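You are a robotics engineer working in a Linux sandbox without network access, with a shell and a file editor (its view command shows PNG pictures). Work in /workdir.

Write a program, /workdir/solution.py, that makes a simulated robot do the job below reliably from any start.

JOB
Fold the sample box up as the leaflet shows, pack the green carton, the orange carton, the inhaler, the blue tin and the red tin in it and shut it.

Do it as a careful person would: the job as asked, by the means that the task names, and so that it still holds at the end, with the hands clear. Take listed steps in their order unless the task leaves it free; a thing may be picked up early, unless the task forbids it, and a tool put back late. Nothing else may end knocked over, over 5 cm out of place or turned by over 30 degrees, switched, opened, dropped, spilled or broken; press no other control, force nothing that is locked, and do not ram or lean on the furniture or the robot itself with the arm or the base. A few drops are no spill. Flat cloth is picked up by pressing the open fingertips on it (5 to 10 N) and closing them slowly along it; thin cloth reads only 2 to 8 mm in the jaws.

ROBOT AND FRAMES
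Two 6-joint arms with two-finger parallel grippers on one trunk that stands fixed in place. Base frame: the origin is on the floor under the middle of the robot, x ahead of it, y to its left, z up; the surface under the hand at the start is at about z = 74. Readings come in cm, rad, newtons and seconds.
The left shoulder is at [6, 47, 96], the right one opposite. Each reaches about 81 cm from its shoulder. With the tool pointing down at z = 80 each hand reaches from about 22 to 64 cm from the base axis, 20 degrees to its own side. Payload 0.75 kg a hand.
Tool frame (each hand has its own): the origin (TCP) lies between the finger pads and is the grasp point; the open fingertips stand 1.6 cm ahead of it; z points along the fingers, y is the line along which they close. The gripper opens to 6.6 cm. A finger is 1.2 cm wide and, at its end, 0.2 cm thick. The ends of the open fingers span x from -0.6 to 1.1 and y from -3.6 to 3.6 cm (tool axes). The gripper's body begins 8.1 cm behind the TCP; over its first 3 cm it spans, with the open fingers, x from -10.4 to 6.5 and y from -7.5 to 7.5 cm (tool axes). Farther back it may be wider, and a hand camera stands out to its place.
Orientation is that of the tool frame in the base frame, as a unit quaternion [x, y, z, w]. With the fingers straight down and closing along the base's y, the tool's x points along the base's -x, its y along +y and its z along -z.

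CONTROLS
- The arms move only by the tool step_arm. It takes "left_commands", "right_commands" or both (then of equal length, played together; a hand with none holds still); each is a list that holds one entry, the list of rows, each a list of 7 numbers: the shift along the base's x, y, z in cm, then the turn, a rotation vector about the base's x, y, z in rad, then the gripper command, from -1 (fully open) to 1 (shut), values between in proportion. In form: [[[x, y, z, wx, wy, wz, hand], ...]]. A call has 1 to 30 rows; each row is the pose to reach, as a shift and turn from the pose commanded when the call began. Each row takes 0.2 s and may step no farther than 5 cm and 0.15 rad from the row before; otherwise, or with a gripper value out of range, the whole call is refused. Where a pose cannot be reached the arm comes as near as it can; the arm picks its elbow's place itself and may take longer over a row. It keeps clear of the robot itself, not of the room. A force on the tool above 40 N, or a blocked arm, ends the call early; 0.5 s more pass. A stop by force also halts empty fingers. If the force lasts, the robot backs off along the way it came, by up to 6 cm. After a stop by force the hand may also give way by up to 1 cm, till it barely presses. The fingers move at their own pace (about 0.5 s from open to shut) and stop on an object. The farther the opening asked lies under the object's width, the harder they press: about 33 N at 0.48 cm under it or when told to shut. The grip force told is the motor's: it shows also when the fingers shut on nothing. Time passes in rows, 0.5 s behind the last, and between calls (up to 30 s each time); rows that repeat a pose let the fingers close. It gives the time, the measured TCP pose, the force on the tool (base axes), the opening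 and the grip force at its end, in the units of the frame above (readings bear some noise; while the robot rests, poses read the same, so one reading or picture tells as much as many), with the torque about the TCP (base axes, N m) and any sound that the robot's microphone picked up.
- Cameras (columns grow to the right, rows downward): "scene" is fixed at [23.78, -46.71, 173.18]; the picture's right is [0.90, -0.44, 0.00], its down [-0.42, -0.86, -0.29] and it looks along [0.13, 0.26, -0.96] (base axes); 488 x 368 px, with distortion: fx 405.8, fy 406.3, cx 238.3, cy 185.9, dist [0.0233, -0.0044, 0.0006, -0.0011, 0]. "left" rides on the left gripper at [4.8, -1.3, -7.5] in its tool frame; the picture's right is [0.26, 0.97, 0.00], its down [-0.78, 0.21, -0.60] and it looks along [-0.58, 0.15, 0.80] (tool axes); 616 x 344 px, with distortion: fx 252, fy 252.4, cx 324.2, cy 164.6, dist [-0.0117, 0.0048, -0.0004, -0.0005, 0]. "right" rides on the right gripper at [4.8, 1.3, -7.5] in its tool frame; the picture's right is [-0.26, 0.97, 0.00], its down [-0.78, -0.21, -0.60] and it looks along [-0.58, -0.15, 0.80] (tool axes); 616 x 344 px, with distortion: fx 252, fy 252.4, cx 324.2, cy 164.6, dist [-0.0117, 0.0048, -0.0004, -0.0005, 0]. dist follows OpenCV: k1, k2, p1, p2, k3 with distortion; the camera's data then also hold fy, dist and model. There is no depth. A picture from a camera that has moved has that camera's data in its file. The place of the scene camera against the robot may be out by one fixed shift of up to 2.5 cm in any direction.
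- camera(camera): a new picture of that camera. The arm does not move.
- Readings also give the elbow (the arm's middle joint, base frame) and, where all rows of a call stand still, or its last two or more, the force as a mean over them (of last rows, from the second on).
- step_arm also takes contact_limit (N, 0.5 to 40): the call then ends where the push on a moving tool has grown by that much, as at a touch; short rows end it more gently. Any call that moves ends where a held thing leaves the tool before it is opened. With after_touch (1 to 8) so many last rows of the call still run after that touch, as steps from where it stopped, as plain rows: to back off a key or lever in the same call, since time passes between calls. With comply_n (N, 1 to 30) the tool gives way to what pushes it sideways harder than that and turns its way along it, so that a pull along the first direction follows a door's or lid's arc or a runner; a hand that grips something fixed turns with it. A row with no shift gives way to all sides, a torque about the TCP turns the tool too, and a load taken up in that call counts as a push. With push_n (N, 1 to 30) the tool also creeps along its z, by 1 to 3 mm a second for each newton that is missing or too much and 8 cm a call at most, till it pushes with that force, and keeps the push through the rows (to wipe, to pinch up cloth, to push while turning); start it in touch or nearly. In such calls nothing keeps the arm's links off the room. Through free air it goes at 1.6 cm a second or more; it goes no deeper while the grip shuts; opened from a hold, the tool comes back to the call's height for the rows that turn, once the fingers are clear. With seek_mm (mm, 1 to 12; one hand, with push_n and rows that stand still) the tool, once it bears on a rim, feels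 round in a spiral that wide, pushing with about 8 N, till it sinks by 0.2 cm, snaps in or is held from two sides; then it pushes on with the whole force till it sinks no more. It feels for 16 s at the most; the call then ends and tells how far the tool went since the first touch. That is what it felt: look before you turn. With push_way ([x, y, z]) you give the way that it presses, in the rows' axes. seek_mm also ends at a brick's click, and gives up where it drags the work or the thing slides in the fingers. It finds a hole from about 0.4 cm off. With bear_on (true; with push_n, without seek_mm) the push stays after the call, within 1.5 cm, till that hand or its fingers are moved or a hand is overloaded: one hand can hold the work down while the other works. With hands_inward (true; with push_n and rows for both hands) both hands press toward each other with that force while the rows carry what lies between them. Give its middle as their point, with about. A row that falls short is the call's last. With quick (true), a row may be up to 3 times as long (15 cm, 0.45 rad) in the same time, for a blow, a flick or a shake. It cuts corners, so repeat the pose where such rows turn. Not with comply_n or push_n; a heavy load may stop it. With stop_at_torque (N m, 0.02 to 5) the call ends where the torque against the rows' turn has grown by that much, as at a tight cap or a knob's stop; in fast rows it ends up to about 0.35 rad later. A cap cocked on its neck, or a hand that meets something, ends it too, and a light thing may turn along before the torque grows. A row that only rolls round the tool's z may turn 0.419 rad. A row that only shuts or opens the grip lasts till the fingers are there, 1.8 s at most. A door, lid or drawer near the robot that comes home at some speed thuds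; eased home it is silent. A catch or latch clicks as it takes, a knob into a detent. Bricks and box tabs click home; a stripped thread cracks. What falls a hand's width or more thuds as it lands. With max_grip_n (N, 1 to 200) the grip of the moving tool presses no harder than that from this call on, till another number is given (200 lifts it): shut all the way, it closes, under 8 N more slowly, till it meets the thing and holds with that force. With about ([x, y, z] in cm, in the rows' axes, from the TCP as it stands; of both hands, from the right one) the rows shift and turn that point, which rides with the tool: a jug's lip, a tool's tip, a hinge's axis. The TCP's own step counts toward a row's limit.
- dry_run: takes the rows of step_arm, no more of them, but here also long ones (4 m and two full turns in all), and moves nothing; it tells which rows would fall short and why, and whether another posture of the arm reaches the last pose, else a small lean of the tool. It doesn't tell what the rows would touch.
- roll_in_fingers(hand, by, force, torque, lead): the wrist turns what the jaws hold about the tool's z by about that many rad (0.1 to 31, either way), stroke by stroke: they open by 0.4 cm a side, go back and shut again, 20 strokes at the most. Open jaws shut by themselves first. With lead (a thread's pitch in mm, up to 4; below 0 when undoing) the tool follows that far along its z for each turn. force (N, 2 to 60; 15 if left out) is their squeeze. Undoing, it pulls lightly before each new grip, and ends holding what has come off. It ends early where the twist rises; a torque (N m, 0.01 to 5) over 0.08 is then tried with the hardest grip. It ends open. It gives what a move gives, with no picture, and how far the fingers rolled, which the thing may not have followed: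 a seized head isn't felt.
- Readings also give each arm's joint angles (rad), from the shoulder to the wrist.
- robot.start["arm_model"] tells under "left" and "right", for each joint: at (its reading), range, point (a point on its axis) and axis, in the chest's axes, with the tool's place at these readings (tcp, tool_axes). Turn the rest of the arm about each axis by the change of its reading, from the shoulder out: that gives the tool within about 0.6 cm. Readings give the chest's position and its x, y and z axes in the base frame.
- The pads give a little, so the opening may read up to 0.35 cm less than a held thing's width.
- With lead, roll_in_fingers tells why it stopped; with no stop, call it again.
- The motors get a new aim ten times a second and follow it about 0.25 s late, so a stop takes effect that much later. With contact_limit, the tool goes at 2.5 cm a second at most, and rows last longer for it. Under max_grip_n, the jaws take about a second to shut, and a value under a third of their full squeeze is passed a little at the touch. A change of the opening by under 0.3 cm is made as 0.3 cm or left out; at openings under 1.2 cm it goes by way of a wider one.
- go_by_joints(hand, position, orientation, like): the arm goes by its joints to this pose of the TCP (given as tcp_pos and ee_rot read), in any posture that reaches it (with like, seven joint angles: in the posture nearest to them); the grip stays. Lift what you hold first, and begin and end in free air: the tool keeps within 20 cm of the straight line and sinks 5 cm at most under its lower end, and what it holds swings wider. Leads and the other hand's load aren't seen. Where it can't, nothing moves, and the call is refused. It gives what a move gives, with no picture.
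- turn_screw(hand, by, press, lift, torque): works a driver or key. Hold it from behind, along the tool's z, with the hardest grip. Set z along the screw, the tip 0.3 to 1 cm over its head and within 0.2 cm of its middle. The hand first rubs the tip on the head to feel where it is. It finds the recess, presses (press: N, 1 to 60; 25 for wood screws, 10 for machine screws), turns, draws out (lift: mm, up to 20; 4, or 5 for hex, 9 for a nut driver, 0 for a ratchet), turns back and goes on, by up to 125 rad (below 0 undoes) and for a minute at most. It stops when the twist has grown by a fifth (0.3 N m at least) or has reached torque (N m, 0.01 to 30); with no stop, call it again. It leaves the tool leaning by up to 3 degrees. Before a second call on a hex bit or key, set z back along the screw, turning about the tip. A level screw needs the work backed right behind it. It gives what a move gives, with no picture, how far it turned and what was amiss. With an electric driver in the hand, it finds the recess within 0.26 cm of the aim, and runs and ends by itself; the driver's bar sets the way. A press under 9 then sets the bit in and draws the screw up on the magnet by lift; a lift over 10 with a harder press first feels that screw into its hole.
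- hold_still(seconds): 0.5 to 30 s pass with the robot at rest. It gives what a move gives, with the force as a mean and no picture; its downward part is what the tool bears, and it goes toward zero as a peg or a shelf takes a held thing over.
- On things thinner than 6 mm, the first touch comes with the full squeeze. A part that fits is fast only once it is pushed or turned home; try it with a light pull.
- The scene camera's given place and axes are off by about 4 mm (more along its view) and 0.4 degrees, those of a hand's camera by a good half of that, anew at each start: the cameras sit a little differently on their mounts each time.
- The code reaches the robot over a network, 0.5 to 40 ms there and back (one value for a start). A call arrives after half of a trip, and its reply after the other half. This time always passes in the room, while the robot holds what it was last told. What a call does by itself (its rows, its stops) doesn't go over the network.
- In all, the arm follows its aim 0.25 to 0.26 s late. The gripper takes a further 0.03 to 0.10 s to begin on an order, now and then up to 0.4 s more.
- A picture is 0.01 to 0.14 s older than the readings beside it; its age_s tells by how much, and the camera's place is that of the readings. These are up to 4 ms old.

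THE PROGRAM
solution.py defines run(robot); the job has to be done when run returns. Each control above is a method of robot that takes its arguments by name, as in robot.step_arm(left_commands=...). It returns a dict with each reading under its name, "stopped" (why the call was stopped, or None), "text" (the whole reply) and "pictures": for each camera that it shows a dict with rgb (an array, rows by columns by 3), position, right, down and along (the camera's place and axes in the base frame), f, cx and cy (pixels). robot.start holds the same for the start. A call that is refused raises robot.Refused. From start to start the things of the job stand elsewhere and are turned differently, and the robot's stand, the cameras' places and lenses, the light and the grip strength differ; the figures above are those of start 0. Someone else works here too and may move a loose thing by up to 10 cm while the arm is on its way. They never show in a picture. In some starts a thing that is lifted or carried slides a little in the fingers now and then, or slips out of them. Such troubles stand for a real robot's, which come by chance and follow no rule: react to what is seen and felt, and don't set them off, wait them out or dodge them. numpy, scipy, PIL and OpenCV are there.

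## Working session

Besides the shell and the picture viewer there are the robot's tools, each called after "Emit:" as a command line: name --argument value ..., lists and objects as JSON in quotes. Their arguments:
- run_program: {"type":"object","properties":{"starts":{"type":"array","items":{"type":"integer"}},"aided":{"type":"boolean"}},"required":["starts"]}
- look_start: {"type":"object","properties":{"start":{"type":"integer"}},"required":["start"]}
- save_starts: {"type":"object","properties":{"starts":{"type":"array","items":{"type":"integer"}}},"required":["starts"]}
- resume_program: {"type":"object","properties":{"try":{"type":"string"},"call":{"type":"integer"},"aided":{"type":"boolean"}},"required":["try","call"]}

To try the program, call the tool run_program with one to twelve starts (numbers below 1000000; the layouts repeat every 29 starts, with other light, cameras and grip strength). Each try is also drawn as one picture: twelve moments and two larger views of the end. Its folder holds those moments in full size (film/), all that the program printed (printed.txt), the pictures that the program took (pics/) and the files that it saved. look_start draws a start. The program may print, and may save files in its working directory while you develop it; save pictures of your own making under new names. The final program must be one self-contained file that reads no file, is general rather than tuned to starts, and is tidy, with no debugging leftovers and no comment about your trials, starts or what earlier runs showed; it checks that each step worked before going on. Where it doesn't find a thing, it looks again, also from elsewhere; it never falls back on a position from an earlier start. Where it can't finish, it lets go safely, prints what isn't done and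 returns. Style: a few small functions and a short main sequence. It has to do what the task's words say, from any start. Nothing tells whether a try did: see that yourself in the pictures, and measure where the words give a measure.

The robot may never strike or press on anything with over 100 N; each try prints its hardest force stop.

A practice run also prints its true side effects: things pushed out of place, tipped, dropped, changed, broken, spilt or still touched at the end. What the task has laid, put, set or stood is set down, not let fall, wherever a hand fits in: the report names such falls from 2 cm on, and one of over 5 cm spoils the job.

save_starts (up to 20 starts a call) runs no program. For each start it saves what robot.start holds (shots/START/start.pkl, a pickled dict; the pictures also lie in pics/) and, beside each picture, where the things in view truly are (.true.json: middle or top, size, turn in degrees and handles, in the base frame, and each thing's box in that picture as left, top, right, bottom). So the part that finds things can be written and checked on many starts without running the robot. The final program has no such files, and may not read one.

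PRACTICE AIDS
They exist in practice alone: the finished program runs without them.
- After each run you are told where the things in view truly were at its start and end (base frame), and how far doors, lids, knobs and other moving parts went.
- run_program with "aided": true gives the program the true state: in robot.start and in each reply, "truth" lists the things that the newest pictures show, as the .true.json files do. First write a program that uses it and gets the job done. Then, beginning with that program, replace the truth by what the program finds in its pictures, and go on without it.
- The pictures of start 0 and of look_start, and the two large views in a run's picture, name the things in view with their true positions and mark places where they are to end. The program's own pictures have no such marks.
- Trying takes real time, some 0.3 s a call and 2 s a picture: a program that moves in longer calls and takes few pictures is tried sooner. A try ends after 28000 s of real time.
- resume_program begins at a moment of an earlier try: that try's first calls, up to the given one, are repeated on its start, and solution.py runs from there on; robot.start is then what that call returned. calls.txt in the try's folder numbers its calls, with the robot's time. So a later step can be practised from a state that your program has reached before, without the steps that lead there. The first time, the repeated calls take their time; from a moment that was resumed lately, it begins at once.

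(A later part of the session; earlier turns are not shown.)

```bash
cd /workdir && cat src/p7*.py && cat dev/build.py
```

```text
# ---------------------------------------------------------------- rolling the front wall over the ears

ACROSS = lying(0, 0, 90, 0)     # x along v


def leaning(degrees):
    """Fingers that point down, and by so much toward the back of the box."""
    return -np.r_[0, polar(degrees)[::-1]]


def pinning(side):
    return tool(leaning(-35), side * X, np.array([0, -3, 0.45]))


def rolling(lean, side, tilt, width, x, z):
    """Jaws that close along v. As they come upright they lean sideways, which lengthens the arm's reach."""
    return ACROSS @ jaws(side, tilt, width, x, z, lean * np.clip(1.45 + tilt / 25, 0, 1))


PIN = Stance('right', lambda side: [pinning(side)], SIDES)
ROLL = Stance('left', lambda lean, side: [rolling(lean, side, *args) for args in (
    (-45, OPEN, 5.6, 6.4), (-36, 5.5, 2.9, 6.5), (-20, 5, 2.4, 4.9), (2, 1, 6.3, 0.7))], (0, 10, 20), SIDES)


def bear_on(arm, T, width):
    """Hold the floor of the box down till this hand is moved again."""
    arm.travel(T @ shift(0, 0, -8), width)
    arm.settle()
    arm.land(T)
    arm.press(T, force=15, rest=4, bear_on=True)


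def roll_over(arm, B, lean, side, start, upright):
    """Push the front wall nearly upright with one finger and lead the inner wall down behind the ears with the other."""
    def pushing(angle, tilt, width=OPEN, gap=0):
        outer = (7.16, CARD / 2) + polar(angle, 3.6) + polar(angle - 90, CARD / 2) + polar(tilt, gap)
        return B @ rolling(lean, side, tilt, width, *outer - polar(tilt, width)), width

    def leading(angle, tilt, gap=0):
        out = np.interp(angle, (190, 212), (4.4 * np.cos(upright * DEG), 0))
        inner = (6.48 + out, 5.05) + polar(angle, 3.9) + polar(angle - 90, CARD / 2)
        width = (7.3 + out - inner[0]) / np.cos(tilt * DEG) - gap
        return B @ rolling(lean, side, tilt, width, *inner), width
    first = pushing(start, -42, gap=0.75)[0]
    arm.travel(first @ shift(0, 0, -5), over=12)
    arm.settle()
    for way in ([first], [pushing(max(a, start), -43) for a in (0, 58, 68)], [pushing(a, -45) for a in (76, upright)],
                [pushing(upright, -47, w) for w in (6, 5.6)]):
        arm.follow(*way, tries=3)
    for step in ((160, -36), (175, -27), (190, -20), (197, -17), (205, -14), (212, -11, 0.1), (220, -9, 0.2)):
        arm.insist(leading(*step), tries=3, rest=2)
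    need(arm.pose()[2, 3] < leading(*step)[0][2, 3] + 1.2, 'the inner wall is caught on the ears')


def squeeze_home(arm, B, lean, side):
    """Squeeze the two walls together low down, rocking the fingers till the tabs click into their slots."""
    def hand(tilt, width, z):
        return B @ rolling(lean, side, tilt, width, 7.3 - width * np.cos(tilt * DEG), z + lean / 100)
    arm.insist((hand(-4, 3.9, 1.4), 3.9))
    for _ in range(3):
        for width, z in ((3.6, 0.65), (2.6, 0.6)):
            arm.insist((hand(0, width, z), width), tries=3)
        arm.insist((hand(0, 1.9, 0.6), 0), tries=1, rest=8, max_grip_n=200)
        for _ in range(5):
            for tilt, z in ((-11, 0.8), (1, 0.6)):
                arm.insist(hand(tilt, arm.opening() - 0.15, z), tries=1, rest=3)
            if arm.clicks >= 2 and arm.opening() < 1:
                return
    if arm.opening() > 0.9:
        arm.insist((hand(0, OPEN, 1), OPEN), (B @ rolling(lean, side, -20, OPEN, 1.5, 4.5), OPEN))
        raise Failed('the tabs do not take')


def lock_front(job):
    """Leaflet step 5."""
    def act():
        for panel in SIDE_WALLS:
            straighten(job, panel.name)
        job.make_room(ROLL, PIN)
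        arm, way = job.left, job.choose(ROLL)
        job.park(job.right)
        arm.travel(shift(0, 6, 9) @ job.box() @ ROLL.poses[ROLL.choices.index(way), 0], over=14)
        job.look()
        bear_on(job.right, job.box() @ pinning(*job.choose(PIN)), 3)
        guesses.update(front=50, top=68, inner=20)
        if job.angle('front') < 72:
            roll_over(arm, job.box(), *way, job.angle('front'), next(uprights))
        else:
            arm.travel(job.box() @ rolling(*way, 0, 6, 3, 6.5), 6)
            arm.settle()
            arm.move(job.box() @ rolling(*way, 0, 6, 3, 1.8), speed=6)
        guesses.update(front=80, top=82, inner=85)
        squeeze_home(arm, job.box(), *way)
        for name, angle in LOCKED.items():
            job.belief.expect(name, angle, 0.5)
        job.locked = True
        job.clear()
        job.look({'front': 90})
        job.locked = job.angle('front') > 80
    guesses, uprights = {}, iter((84, 80, 87, 78, 84))
    job.attempts(5, 'the front wall is not locked', lambda: job.locked, act, lambda: guesses)


def crease_lid(job):
    """The folds of leaflet step 7, which are made while the table still backs the lid."""
    for k, panel in enumerate(LID_PARTS):
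        panel.fold(job, [p.stance for p in LID_PARTS[k + 1:]])


# ---------------------------------------------------------------- raising the back wall and the lid

def on_lid(back, lid, flap=0, panel='lid'):
    angles = {'back': back, 'lid': lid, 'flap': flap}
    return panel_frames([angles.get(name, 0) * DEG for name in NAMES])[NAMES.index(panel)]


def spreading(end, side, width, z=CARD):
    return lying(6 * end, -9.9, 90 - 9 * end, 0) @ jaws(side, 25, width, 0, z), width


def on_wing(side, back, lid=0):
    return on_lid(back, lid) @ tool(leaning(-45), side * X, np.array([8.6, -19.5, 2]))


def holding_down(v):
    return tool(leaning(23), Y, np.array([-4, v, 0.4]))


SPREAD = {end: Stance('right', lambda side: [spreading(end, side, w)[0] for w in (0.2, OPEN)], SIDES) for end in SIDES}
HOLD = Stance('left', lambda v: [holding_down(v)], (-1, 0.3))
RAISE = Stance('right', lambda side: [on_wing(side, back, 4) for back in (0, 45, 90)], SIDES)


def spread_ear(job, end):
    """Stand behind a back ear and open the fingers, so that it sets square and lets the back wall come up."""
    name = ('far' if end > 0 else 'near') + ' back ear'

    def act():
        job.make_room(SPREAD[end], later=[*SPREAD.values(), HOLD, RAISE])
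        arm, B, (side,) = job.right, job.box(), job.choose(SPREAD[end])
        arm.travel(B @ spreading(end, side, 0.2, 6.5)[0], 0.2)
        arm.settle()
        arm.land(B @ spreading(end, side, 0.2)[0])
        arm.press((B @ spreading(end, side, OPEN)[0], OPEN), force=10, finger=side * 2, speed=4, rest=10)
        arm.press((B @ spreading(end, side, 3)[0], 3), force=4, finger=side * 2, speed=6)
        arm.move(shift(0, 0, 7) @ arm.goal, free=True)
        job.overlook(arm, (6 * end, -7, 0))
        job.belief.expect(name, 86, 3)
        job.look()
    with suppress(Failed):
        job.attempts(5, f'the {name} is in the way', lambda: job.angle(name) > 79, act)


def raise_lid(job):
    """Leaflet step 6: with the floor held down, the lid is led up by a wing till the back wall stands."""
    def act():
        job.make_room(RAISE, HOLD, LOWER, TUCK, *SLOTS.values(), least=-0.1)
        job.make_room(RAISE, HOLD, later=(LOWER, TUCK, *SLOTS.values()), least=-0.5)
        arm, B, (side,) = job.right, job.box(), job.choose(RAISE)
        first = B @ on_wing(side, job.angle('back'), job.angle('lid'))
        arm.travel(first @ shift(0, 0, -5), 3)
        bear_on(job.left, B @ shift(0.7 * min(job.failures, 2), 0, 0) @ holding_down(*job.choose(HOLD)), 0.2)
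        arm.settle()
        arm.move(first, 0, max_grip_n=200)
        arm.move(*[B @ on_wing(side, back, 4) for back in range(10, 81, 10) if back > job.angle('back')], speed=8, holding=True)
        arm.follow(B @ on_wing(side, 90, 4), holding=True, rest=7)
        arm.move(*[B @ on_wing(side, back, 95 - back) for back in (80, 70, 60, 50, 40, 28)], speed=8, rest=12)
        arm.move(B @ on_wing(side, 34, 50), B @ on_wing(side, 40, 33), speed=8)
        arm.move(3, arm.goal @ shift(0, 0, -6))
        job.park(arm)
        job.clear()
        job.look({'back': 38, 'lid': 30})
    for end in SIDES:
        spread_ear(job, end)
    job.attempts(5, 'the back wall does not stand', lambda: job.angle('back') > 30, act, lambda: {'back': 20, 'lid': 5})


# ---------------------------------------------------------------- shutting

def lid_spot(back, lid, gap=0):
    return at(on_lid(back, lid), (0, -16.24, -0.25 - gap))


def pushing_lid(side, back, lid, gap=0):
    return tool(leaning(-55 + max(0, back + lid - 70) / 3), side * X, lid_spot(back, lid, gap))


def astride(side, lid, behind=-7.5, width=None):
    """One fingertip on the lid and the other behind the back wall, or, with a width given, still above it."""
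    d = lid_spot(90, lid)[1:] - (behind, 4.1)
    lean, width = (25, width) if width else (np.arctan2(d[1], d[0]) / DEG, norm(d))
    return tool(leaning(-lean), side * Y, lid_spot(90, lid), side * width / 2), width


def fronting(way, v, z):
    lean, side = way
    return tool(leaning(lean), side * X, np.array([0, v, z]))


def on_flap(way, lid, flap, gap=0):
    lever = np.interp(lid, (65, 74), (2.85, 2.2))
    return fronting(way, *at(on_lid(90, lid, flap, 'flap'), (0, -25.36 - lever, -0.25 - gap))[1:])


LOWER = Stance('right', lambda side, turned: [pushing_lid(side, 42, 20), pushing_lid(side, 90, 55), astride(turned, 55, width=0.2)[0],
                                              astride(turned, 62)[0], astride(turned, 92)[0]], SIDES, SIDES)
TUCK = Stance('left', lambda *way: [fronting(way, 10.5, 4), fronting(way, 7.5, 4), on_flap(way, 66, 108)], (45, 36), SIDES)


def lower_lid(job, side, turned):
    """Push the lid over till its wings are in, and end astride its crease."""
    arm, B, back, lid = job.right, job.box(), job.angle('back'), job.angle('lid')
    first = B @ pushing_lid(side, back, lid, 1)
    arm.travel(shift(*-5 * B[:3, 1]) @ first, 0.2, over=23)
    arm.move(first, free=True)
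    arm.settle()
    for angles in ((back, lid), (65, lid + 3), (90, min(lid + 10, 50)), (90, 55)):
        arm.follow(B @ pushing_lid(side, *angles))
    arm.move(*[(B @ astride(turned, 55, width=w)[0], w) for w in (0.2, 6.4)], speed=8)
    for behind in (-8.2, -7.5):
        T, width = astride(turned, 62, behind)
        arm.follow((B @ T, width))


def press_lid(job, turned, lid, rest=0):
    T, width = astride(turned, lid)
    job.right.follow((job.box() @ T, width), speed=5, bearing=True, rest=rest)


def tuck_flap(job, way, turned):
    """Bend the flap back with the left hand while the right lowers the lid."""
    arm, B = job.left, job.box()
    arm.move(B @ fronting(way, 10.5, 5), B @ fronting(way, 10.5, 10.5), B @ on_flap(way, 62, job.angle('flap'), 1.2), free=True)
    arm.settle()
    arm.follow(B @ on_flap(way, 62, 88), speed=5)
    for lid, flap in ((65, 111), (71, 109), (76, 104)):
        arm.follow(B @ on_flap(way, lid, flap), speed=5)
        press_lid(job, turned, lid - 1.5)
    arm.move(arm.goal @ shift(0, 0, -2), speed=5)


def push_home(job, turned, rest):
    """Push the lid home, hold it while its creases set, and draw back far enough to miss it should it spring open."""
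    arm, forward = job.right, job.box()[:3, 1]
    press_lid(job, turned, 84)
    press_lid(job, turned, 94, rest)
    arm.move(OPEN, shift(*Z - 0.3 * forward) @ arm.goal)
    arm.move(*[shift(*up * Z - back * forward) @ arm.goal for up, back in ((5, 3), (10, 8), (17, 7))], free=True)


def shut_lid(job):
    """Leaflet step 8."""
    def closure():
        return job.angle('back') + job.angle('lid')

    def act():
        job.make_room(LOWER, TUCK, least=-1)
        way, (side, turned), B = job.choose(TUCK), job.choose(LOWER), job.box()
        if closure() < 150:
            job.left.travel(B @ fronting(way, 9.5, 4), over=10)
            job.left.settle()
            job.left.move(B @ fronting(way, 7.5, 4), speed=5)
            lower_lid(job, side, turned)
            tuck_flap(job, way, turned)
        else:
            job.right.travel(B @ shift(0, 0, 2) @ astride(turned, 66, -8.7)[0], 6, over=16)
            job.right.settle()
            job.right.follow(B @ astride(turned, 70, -8.7)[0])
        push_home(job, turned, next(rests))
        job.park(job.left)
        job.overlook(job.right, (0, 0, 0), 22)
        job.belief.expect('flap', 88, 3)
        job.look({'back': 88, 'lid': 92}, sprung)
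    sprung, rests = {'back': 50, 'lid': 48, 'flap': job.angle('flap')}, iter((8, 40, 40, 40))
    job.attempts(4, 'the lid does not stay shut', lambda: closure() > 174, act, lambda: sprung)


"""build.py final | build.py key=value ..."""
import glob,sys
src=''.join(open(f).read() for f in sorted(glob.glob('/workdir/src/p[0-9].py')))
if sys.argv[1:]!=['final']:
    cfg={}
    for a in sys.argv[1:]:
        k,v=a.split('=',1); cfg[k]=int(v) if v.isdigit() and k!='resume' else open(v[1:]).read() if v.startswith('@') else v
    src+=open('/workdir/dev/harness.py').read()+'\n\nCONFIG = %r\n'%cfg
compile(src,'solution.py','exec'); open('/workdir/solution.py','w').write(src); print(len(src.split('\n')),'lines')
```

```bash
cd /workdir && cat dev/harness.py && cat src/p4.py && cat dev/all.sh
```

```text
# ================================================================ DEV HARNESS
import pickle, time, sys, os, traceback, copy, resource
np.set_printoptions(precision=2, suppress=True, linewidth=170)
TRUE = {'front': 'front wall', 'top': 'wall top', 'inner': 'inner wall', 'back': 'back wall', 'lid': 'lid', 'flap': 'lid flap'}
for _a, _b in (('far', 'left'), ('near', 'right')):
    TRUE.update({_a + ' side': _b + ' side', _a + ' front ear': _b + ' front ear', _a + ' back ear': _b + ' back ear', _a + ' wing': _b + ' lid wing'})
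SHORT = {n: ''.join(w[0] for w in n.split()).upper() if ' ' in n else n for n in TRUE}
LOG = None


def log(*a):
    print(*a, file=LOG, flush=True)


def xyw(T):
    return '(%.1f %.1f %.1f)' % (T[0, 3], T[1, 3], heading(T))


class Proxy:
    def __init__(s, robot):
        s._r, s.start, s.Refused, s.t, s.truth, s.pics = robot, robot.start, robot.Refused, robot.start.get('t', 0), {}, []
        s.calls, s.fresh = open('calls.pkl', 'wb'), {}
        s.note(robot.start)

    def note(s, r):
        s.t = r.get('t', s.t)
        for t in r.get('truth') or []:
            s.truth[t['name'].replace('sample box ', '')] = t
            s.fresh[t['name'].replace('sample box ', '')] = s.t

    def __getattr__(s, name):
        f = getattr(s._r, name)

        def call(**kw):
            r = f(**kw)
            s.note(r)
            if name == 'camera':
                p = dict(r['pictures'][kw['camera']])
                p['png'] = cv2.imencode('.png', p.pop('rgb'))[1]
                s.pics.append((kw['camera'], p))
            else:
                pickle.dump((s.t, name, kw, {k: v for k, v in r.items() if k not in ('pictures', 'truth', 'arm_model')}, brief(s), sys._getframe(2).f_code.co_name), s.calls)
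                s.calls.flush()
                ex = [l[:150] for l in r['text'].split('\n') if 'reach' in l or l.startswith('heard')]
                if r.get('stopped') or ex:
                    log('   ! %.1f' % s.t, re.sub(r'stopped in |; the commanded.*|\(the readings.*| on the tool passed its limit', '', r.get('stopped') or '')[:110], *[e.replace('hand out of reach, approached as far as the arm can', 'reach') for e in ex], '<', ' '.join(sys._getframe(k).f_code.co_name for k in (2, 3, 4)))
            return r
        return call


def tbox(robot):
    b = robot.truth.get('sample box')
    if b:
        yaw = (b['yaw'] - 180) * DEG
        ax = [robot.truth[n] for n in ('front wall', 'back wall', 'left side', 'right side') if robot.fresh.get(n) == robot.fresh['sample box']]
        if ax:
            yaw += (np.arctan2(ax[0]['axis'][1], ax[0]['axis'][0]) - yaw + np.pi / 4) % (np.pi / 2) - np.pi / 4
        return lying(*b['centre'][:2], yaw / DEG)


def brief(robot):
    B = tbox(robot)
    if B is None:
        return ''
    return xyw(B) + ' tilt %s ' % robot.truth['sample box']['tilt'] + ' '.join('%s=%.0f' % (SHORT[n], robot.truth[m]['now']) for n, m in TRUE.items() if m in robot.truth and abs(robot.truth[m]['now']) > 0.5)


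def compare(job):
    robot, B = job.robot, tbox(job.robot)
    s = xyw(job.box())
    if B is None:
        return s + ' ' + ' '.join('%s=%.0f' % (SHORT[n], job.angle(n)) for n in TRUE if abs(job.angle(n)) > 1)
    s += ' off ' + xyw(inv(B) @ job.box())
    for n, m in TRUE.items():
        if m in robot.truth and (abs(robot.truth[m]['now']) > 1 or abs(job.angle(n)) > 1):
            d = job.angle(n) - robot.truth[m]['now']
            s += ' %s=%.0f' % (SHORT[n], robot.truth[m]['now']) + ('(%+.0f)' % d + '*' * int(abs(d) > 8) if abs(d) > 2.5 else '')
    return s


def state(job):
    d = {k: v for k, v in job.__dict__.items() if k not in ('robot', 'belief', 'room', 'right', 'left', 'angle', 'box', 'views')}
    arms = {a.side: {k: ({q: w for q, w in v.items() if q not in ('pictures', 'truth', 'text', 'arm_model')} if k == 'reading' else v)
                     for k, v in a.__dict__.items() if k not in ('robot', 'belief', 'other')} for a in (job.right, job.left)}
    return copy.deepcopy(dict(job=d, arms=arms, belief=job.belief.__dict__, room=job.room.__dict__, t=job.robot.t, step=CURRENT[0], truth=job.robot.truth, fresh=job.robot.fresh))


def restore(job, d):
    job.__dict__.update(d['job']); job.belief.__dict__.update(d['belief']); job.room.__dict__.update(d['room'])
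    if d['arms']:
        job.right.__dict__.update(d['arms']['right']); job.left.__dict__.update(d['arms']['left'])


def record(job, kind, before, args):
    with open('looks.pkl', 'ab') as f:
        pickle.dump(dict(kind=kind, before=before, after=state(job), args=args, pics=job.robot.pics), f)
    job.robot.pics = []


CURRENT = [0]
_look = Job.look


def _logged_look(job, *a, **k):
    before, t0 = state(job), time.process_time()
    if CURRENT[0]:
        job.robot.pics = []
    out = _look(job, *a, **k)
    log('look %.1f' % job.robot.t, compare(job), '| %.2f' % getattr(job.belief, 'share', 0) + ' again' * (len(job.robot.pics) > 3 and CURRENT[0] > 0))
    if CONFIG.get('rescue') and CURRENT[0]:
        robot, B = job.robot, tbox(job.robot)
        E = inv(B) @ job.box()
        if norm(E[:2, 3]) > 1.6 or abs(heading(E)) > 4:
            log('  RESCUE box'); job.belief.place(B, 0.3)
        for n, m in TRUE.items():
            if m in robot.truth and robot.fresh[m] > robot.t - 12 and abs(job.angle(n) - robot.truth[m]['now']) > 9:
                log('  RESCUE', n); job.belief.expect(n, robot.truth[m]['now'], 2)
    if CURRENT[0]:
        record(job, 'look', before, (a, k))
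    return out


_locate = locate


def locate(job, sample):
    before = state(job)
    T = _locate(job, sample)
    t = job.robot.truth.get(sample.name)
    if CURRENT[0]:
        log('  locate %.1f' % job.robot.t, sample.name, xyw(T), 'in box', xyw(inv(job.box()) @ T), *(['off', xyw(inv(lying(*t['centre'][:2], t['yaw'])) @ T), 'z', t['centre'][2], 'tilt', t['tilt']] if t else []))
        record(job, 'locate', before, sample.name)
    return T


_take = take


def take(arm, sample, T):
    log('> take', sample.name)
    try:
        _take(arm, sample, T)
    finally:
        log('  opening', arm.opening(), 'dz %.2f' % (arm.pose()[2, 3] - T[2, 3]))


JOB = []


Job.look = _logged_look
_choose = Job.choose


def _logged_choose(job, stance):
    out = _choose(job, stance)
    spare = stance.room(job.room, job.box())[stance.choices.index(out)]
    if spare < 0.3:
        log('  tight %.1f' % spare, next((k for k, v in globals().items() if v is stance), ''), out)
    return out


Job.choose = _logged_choose


def _trace(name, show):
    f = globals().get(name)

    def g(*a, **k):
        log('>', name, show(*a))
        try:
            return f(*a, **k)
        except Failed as e:
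            log('  FAILED in', name, e)
            raise
    if f:
        globals()[name] = g


_trace('stroke', lambda arm, C, side, panel, angle: 'side %d len %.1f from %.0f' % (side, panel.length, angle))
_trace('bend_over', lambda arm, C, side, panel, angle: 'side %d len %.1f from %.0f' % (side, panel.length, angle))
_trace('carry', lambda job, grip, via, goal: xyw(goal))
for _n in ('fold_ear', 'straighten', 'spread_ear'):
    _trace(_n, lambda job, name, *a: name)
for _n in ('roll_over', 'squeeze_home', 'lower_lid', 'tuck_flap', 'push_home', 'bear_on'):
    _trace(_n, lambda *a: '')


def run(robot):
    global LOG
    LOG = open('log.txt', 'w')
    robot = Proxy(robot)
    job, first = Job(robot), 0
    JOB.append(job)
    if CONFIG.get('resume'):
        best = None
        import glob
        for folder in [g for pat in str(CONFIG['resume']).split(',') for g in glob.glob('/workdir/runs/%s*/looks.pkl' % pat)]:
            with open(folder, 'rb') as f:
                try:
                    while True:
                        d = pickle.load(f)['after']
                        d['miss'] = abs(d['t'] - robot.t) + sum(norm(np.array(d['arms'][a]['reading'][a + '_joint angles']) - robot.start[a + '_joint angles']) for a in SIGN if d['arms']) * 20
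                        d['folder'] = folder
                        if best is None or d['miss'] <= best['miss']:
                            best = d
                except (EOFError, pickle.UnpicklingError):
                    pass
        restore(job, best)
        robot.truth = {**best['truth'], **robot.truth}; robot.fresh = {**best['fresh'], **robot.fresh}
        first = CONFIG.get('first', max(1, best['step']))
        log('resumed', best['folder'].split('/')[-2], round(best['miss'], 2), best['t'], robot.t, first)
        CURRENT[0] = first
        record(job, 'resume', state(job), None)
    try:
        if 'patch' in CONFIG:
            exec(CONFIG['patch'], globals(), dict(job=job))
        for k, (name, step) in enumerate(STEPS):
            if first <= k <= CONFIG.get('last', 99):
                CURRENT[0] = k
                log('==', name, '%.0f' % robot.t)
                before = state(job)
                step(job)
                if k == 0:
                    record(job, 'survey', before, None)
                    log('leaflet', xyw(job.room.leaflet), 'board', xyw(job.room.board), compare(job), 'edge', job.room.edge, 'calib', job.belief.x[:6] / DEG, job.belief.x[12:18] / DEG)
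        log('DONE %.0f' % robot.t)
    except (Failed, robot.Refused) as error:
        log('STOPPED', error, '%.0f' % robot.t, traceback.format_exc().split('\n')[-4].strip()[:100])
        job.release()
    except Exception:
        log('CRASH', traceback.format_exc())
    log('cpu %.0f mem %.0f' % (time.process_time(), resource.getrusage(0).ru_maxrss / 1024))
# ---------------------------------------------------------------- moving

OPEN, TIP = 6.6, np.array([0.2, 0, 1.6])
DOWN = np.diag([-1., 1, -1])
HULL = np.array([*product([0.2], (-3.5, 3.5), [1.6]), *product((-2.5, 2.5), (-7.5, 7.5), (-8.1, -10.5)),
                 *product([6.5], (-2, 2), (-6.5, -12)), *product([-10.4], (-2.5, 2.5), (-8.1, -12)), *product((-4.5, 4.5), (-4.5, 4.5), [-22])])
SAG = np.array([0.145, 0.145, 0.145, 0.6, 0.45, 0.6]) * DEG     # a joint's give, for each N m of the arm's weight
SOFT = np.array([0.19, 0.19, 0.19, 0.6, 0.5, 0.6]) * DEG        # and for each N m of a push
STICK = np.array([0.13, 0.22, 0.25, 0.2, 0.24, 0.19]) * DEG     # what friction holds back without load
RUB = np.array([0.05, 0.09, 0.055, 0.1, 0.1, 0.1]) * DEG        # and for each N m


def loads(sign, q, push, finger):
    """The joints' torques from the arm's weight, and from a push of the fingertip that lies `finger` along y."""
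    F = [shift(6, -47 * sign, 96)] + chain(sign, q)
    p = np.array([T[:3, 3] for T in F])
    axes = np.array([T[:3, :3] @ axis for T, axis in zip(F, (Z * sign, Y, Y, Z * sign, Y, Z * sign))])

    def torques(last, point, force):
        return (axes * np.cross(point - p[:6], force)).sum(1) * (np.arange(6) <= last) / 100
    weight = torques(1, p[1:3].mean(0), -7.8 * Z) + torques(2, p[2:4].mean(0), -7.8 * Z)
    return weight + torques(5, at(F[6], -11 * Z), -8.3 * Z), torques(5, at(F[6], TIP + finger * Y), -push)


def bridged(last, rows):
    """The rows, with more put in wherever a step would be too long for the robot."""
    for aim, *more in rows:
        far = max(norm(aim[:3, 3] - last[:3, 3]) / 4.8, norm(rotvec(aim[:3, :3] @ last[:3, :3].T)) / 0.14)
        yield from [(between(last, aim, f), *more) for f in fractions(far)]
        last = aim


class Arm:
    """Moves the true tool along poses, leading each joint by what its give and its friction hold back."""

    def __init__(self, robot, belief, side):
        self.robot, self.belief, self.side, self.sign = robot, belief, side, SIGN[side]
        self.reading, self.width = robot.start, robot.start[side + '_gripper_width']
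        self.drag, self.crept, self.clicks, self.other = np.zeros(6), False, 0, None
        self.restart()

    def restart(self):
        """Take it that the arm is meant to be where it is."""
        self.wanted, self.push, self.leaning = self.joints(), np.zeros(3), np.zeros(3)
        self.aim = fk(self.sign, self.wanted - SAG * loads(self.sign, self.wanted, self.push, 0)[0])

    def joints(self):
        return np.delete(self.reading[self.side + '_joint angles'], 2)

    def offsets(self):
        return self.belief.x[Belief.JOINTS[self.side]]

    def pose(self):
        return fk(self.sign, self.joints() + self.offsets())

    @property
    def goal(self):
        return fk(self.sign, self.wanted + self.offsets())

    def opening(self):
        return self.reading[self.side + '_gripper_width']

    def rows(self, stops, speed, push, finger, free, bearing):
        """For each row: the pose to command, the opening, the joint angles meant, and the state of their friction."""
        rows, A, w0, drag, pushed = [], self.goal, self.width, self.drag, self.push
        q0 = self.joints() if free else self.wanted
        for stop in stops:
            B, w1 = stop if isinstance(stop, tuple) else (A, stop) if np.isscalar(stop) else (stop, w0)
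            d, r = B[:3, 3] - A[:3, 3], rotvec(B[:3, :3] @ A[:3, :3].T)
            for f in fractions(max(norm(d) / (0.2 * speed), norm(r) / min(0.13, 0.02 * speed), norm(push - pushed) / 10,
                                   abs(w1 - w0) / (0.2 * speed))):
                q = ik(self.sign, between(A, B, f)) - self.offsets()
                roll = q0[5] + (q[5] - q0[5] + np.pi) % (2 * np.pi) - np.pi
                q[5] = np.clip(roll, -3.03, 3.03) if abs(roll) < 3.3 else q[5]
                weight, load = loads(self.sign, q, pushed + (push - pushed) * f, finger)
                lead = -SOFT * load if push.any() else q - q0
                lead[1] += bearing
                drag, q0 = np.clip(drag + lead / (0.1 * DEG), -1, 1), q
                aim = fk(self.sign, q - SAG * weight - SOFT * load + drag * (STICK + RUB * np.abs(weight)))
                rows.append((aim, w0 + (w1 - w0) * f, q, drag))
            A, w0, pushed = B, w1, push
        return rows

    def move(self, *stops, speed=12, push=(0, 0, 0), finger=0, free=False, bearing=False, rest=0, holding=False, **options):
        """Go through the stops: poses, openings, or (pose, opening). Fails if the robot stops short.

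        When `bearing` on something that springs, the shoulder is not let up.
        """
        push = np.array(push, float)
        if free:
            self.aim, self.leaning = shift(*-self.leaning) @ self.aim, np.zeros(3)
        rows = self.rows(stops, speed, push, finger, free, bearing)
        rows += rows[-1:] * max(rest, int(rows[-1][1] != (rows[-2][1] if rows[1:] else self.width)))
        rows = [(T, w, q, drag) for (T, _, q, drag), w in zip(rows, [self.width] + [row[1] for row in rows])]
        while rows:
            rows = list(bridged(self.aim, rows))
            part, rows = rows[:30], rows[30:]
            commands = [[*(T[:3, 3] - self.aim[:3, 3]), *rotvec(T[:3, :3] @ self.aim[:3, :3].T),
                         float(np.clip(1 - 2 * w / OPEN, -1, 1))] for T, w, _, _ in part]
            self.reading = self.robot.step_arm(**{self.side + '_commands': [commands]}, **options)
            (self.aim, self.width, self.wanted, self.drag), self.push = part[-1], push
            self.clicks += self.reading.get('heard', '').count('click')
            stopped = self.reading['stopped']
            if stopped or 'out of reach' in self.reading['text']:
                self.restart()
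                if f'({self.other.side} hand)' in (stopped or ''):
                    self.other.reading = self.reading
                    self.other.restart()
                slipped = re.search(r'row (\d+).*left the tool', stopped or '')
                need(slipped and not holding)
                rows = part[max(0, min(int(slipped[1]), len(part)) - 2):] + rows
        self.crept |= 'push_n' in options
        if free:
            read, meant = fk(self.sign, self.joints()), fk(self.sign, self.wanted)
            miss = np.clip(read[:3, 3] - meant[:3, 3], -1.5, 1.5) * (0.35, 0.35, 0.9 if self.crept else 0.35)
            self.aim = pose(self.aim[:3, :3] @ rot(0.35 * rotvec(meant[:3, :3].T @ read[:3, :3])), self.aim[:3, 3] + miss)
            self.crept = False

    def press(self, *stops, force=13, rub=0, **options):
        """Move while bearing down on the table; rub is the push that it takes to slide."""
        push = rub - (force + 2) * Z
        if abs(push[2] - self.push[2]) > 7:
            self.move(self.goal, push=push, finger=options.get('finger', 0))
        self.move(*stops, push=push, push_n=force, push_way=[0, 0, -1], **options)

    def land(self, T, finger=0, force=4):
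        """Let the fingertips sink gently onto what lies under them at T."""
        self.move(shift(0, 0, 0.7) @ T, free=True)
        self.press(self.goal, force=force, finger=finger, rest=4)
        self.sunk(0.7)

    def sunk(self, depth):
        """Take note that pressing has led the tool so much deeper."""
        self.aim, self.wanted = shift(0, 0, -depth) @ self.aim, ik(self.sign, shift(0, 0, -depth) @ self.goal) - self.offsets()

    def follow(self, *stops, tries=2, speed=6, **options):
        """Move against a load, leaning into it by as much as the tool trails."""
        for _ in range(tries):
            self.move(*stops, speed=speed, **options)
            miss, stops = fk(self.sign, self.joints())[:3, 3] - fk(self.sign, self.wanted)[:3, 3], (self.goal,)
            if norm(miss) < 0.15:
                break
            miss *= min(0.7, 0.4 / norm(miss))
            self.aim, self.leaning = shift(*miss) @ self.aim, self.leaning + miss

    def insist(self, *stops, **options):
        """Follow, and take it up again where a stop cuts it short."""
        for _ in range(3):
            with suppress(Failed):
                return self.follow(*stops, **options)

    def settle(self, tolerance=0.2):
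        """In free air: correct till the tool is where it is meant to be."""
        for _ in range(4):
            if norm(self.pose()[:3, 3] - self.goal[:3, 3]) < tolerance:
                break
            self.move(self.goal, free=True)

    def lifted(self, T, by):
        """The pose so much higher, and drawn in if that is beyond the arm's reach."""
        T = shift(0, 0, by) @ T
        return shift(*wrist(self.sign, T) * min(0, 58.8 / norm(wrist(self.sign, T)) - 1)) @ T

    def route(self, T, over):
        """Up till the hand is `over` the table, across while rolling the way the wrist can, and down to T."""
        def raised(P):
            return self.lifted(P, max(0, TABLE + over - at(P, HULL)[:, 2].min()))
        A, B = raised(self.goal), raised(T)
        qa, qb = ik(self.sign, A), ik(self.sign, B)
        return [raised(pose(fk(self.sign, qa + (qb - qa) * f)[:3, :3], between(A, B, f)[:3, 3])) for f in np.linspace(0, 1, 5)] + [T]

    def travel(self, T, width=OPEN, over=9.5, **options):
        way = self.route(T, over)
        self.move(way[0], *[(P, width) for P in way[1:]], free=True, speed=20, **options)

    def let_go(self, away=0):
        """Open a little and lift the hand from wherever it has got to, going `away` from the robot's body."""
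        self.width = self.opening()
        self.move((shift(away, 0, 0) @ self.pose(), min(OPEN, self.width + 1.5)), free=True, max_grip_n=200)
        self.move(shift(0, 0, 1.5) @ self.pose())
        self.move(self.lifted(self.goal, 8), free=True)


class Room:
    """What stands about: the robot's platform, the table's near edge, the leaflet and the board with the samples on it."""

    def __init__(self):
        self.edge, self.leaflet, self.board, self.load = 0, lying(46, -22, 0), lying(99, 99, 0), 1.9

    def before_leaflet(self, P):
        x, y, z = np.moveaxis(at(inv(self.leaflet), P), -1, 0)
        return np.max([np.maximum(z - 0.8, 0) * 0.5 - x * 0.866, np.abs(y) - 23, z - 28], 0)

    def gap(self, P):
        """About how far points are from the leaflet and the board."""
        x, y, z = np.moveaxis(at(inv(self.board), P), -1, 0)
        off = np.maximum(np.abs(x) - 8.3, np.abs(y) - 14.3)
        return np.min([self.before_leaflet(P), np.maximum(off, z), np.maximum(off + 1.6, z - self.load)], 0)

    def floor(self, p):
        return TABLE + (0.9 if (np.abs(at(inv(self.board), p))[:2] < (8, 14)).all() else 0.15)

    def for_hand(self, sign, T):
        """The room, in cm, that an arm has to spare along a run of tool poses (the last axis of the batch)."""
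        P, q, tip = at(T, HULL), ik(sign, T), T[..., :3, 3]
        jump = np.abs(np.diff(q, axis=-2, prepend=q[..., :1, :])).max(-1)
        platform = np.maximum(P[..., 0] - np.where(HULL[:, 2] > 0, 20.3, 19), np.minimum(P[..., 2] - 85, 4 * (P[..., 2] - 85)))
        return np.min([self.gap(P).min(-1), platform.min(-1),
                       np.maximum(P[..., 0] - self.edge - 1, 9 * (P[..., 2] - TABLE - 0.6)).min(-1),
                       59.1 - norm(wrist(sign, T), axis=-1), np.hypot(tip[..., 0] - 6, tip[..., 1] + 47 * sign) - 27,
                       15 * (np.minimum(q - LIMITS[0], LIMITS[1] - q)[..., [0, 1, 3, 4, 5]].min(-1) - 0.06),
                       15 * (q[..., 4] - 0.12), 15 * (np.pi - jump)], 0).min(-1)

    def for_box(self, B, points):
        """The room that the box has to spare at B."""
        P = at(B, points)
        platform = P[..., 0] - np.where(P[..., 2] > TABLE + 2, 17, 11)
        return np.minimum(np.minimum(self.gap(P), platform).min(-1), B[..., 0, 3] - self.edge - 3)


cd /workdir
one() { python dev/mock2.py $1 x 2>&1 | grep -E "carry|tight|==|STOP|CRASH|Error|LIMIT" | sed -E 's/> carry //; s/== (s|fold the walls) [0-9]+//; s/== ([a-z]+).*/|\1/; s/np\.[a-z0-9]*//g; s/\.0( |\))/\1/g; s/  tight /T/; s/call [0-9]+ ([lr])[a-z]+ LIMIT .*\]/L\1/' | uniq | tr '\n' ' ' | sed "s/^/$1: /"; echo; }
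export -f one
echo ${@:-$(seq 0 28)} | tr ' ' '\n' | xargs -P2 -I{} bash -c 'echo "$(one {})"' | sort -n
```

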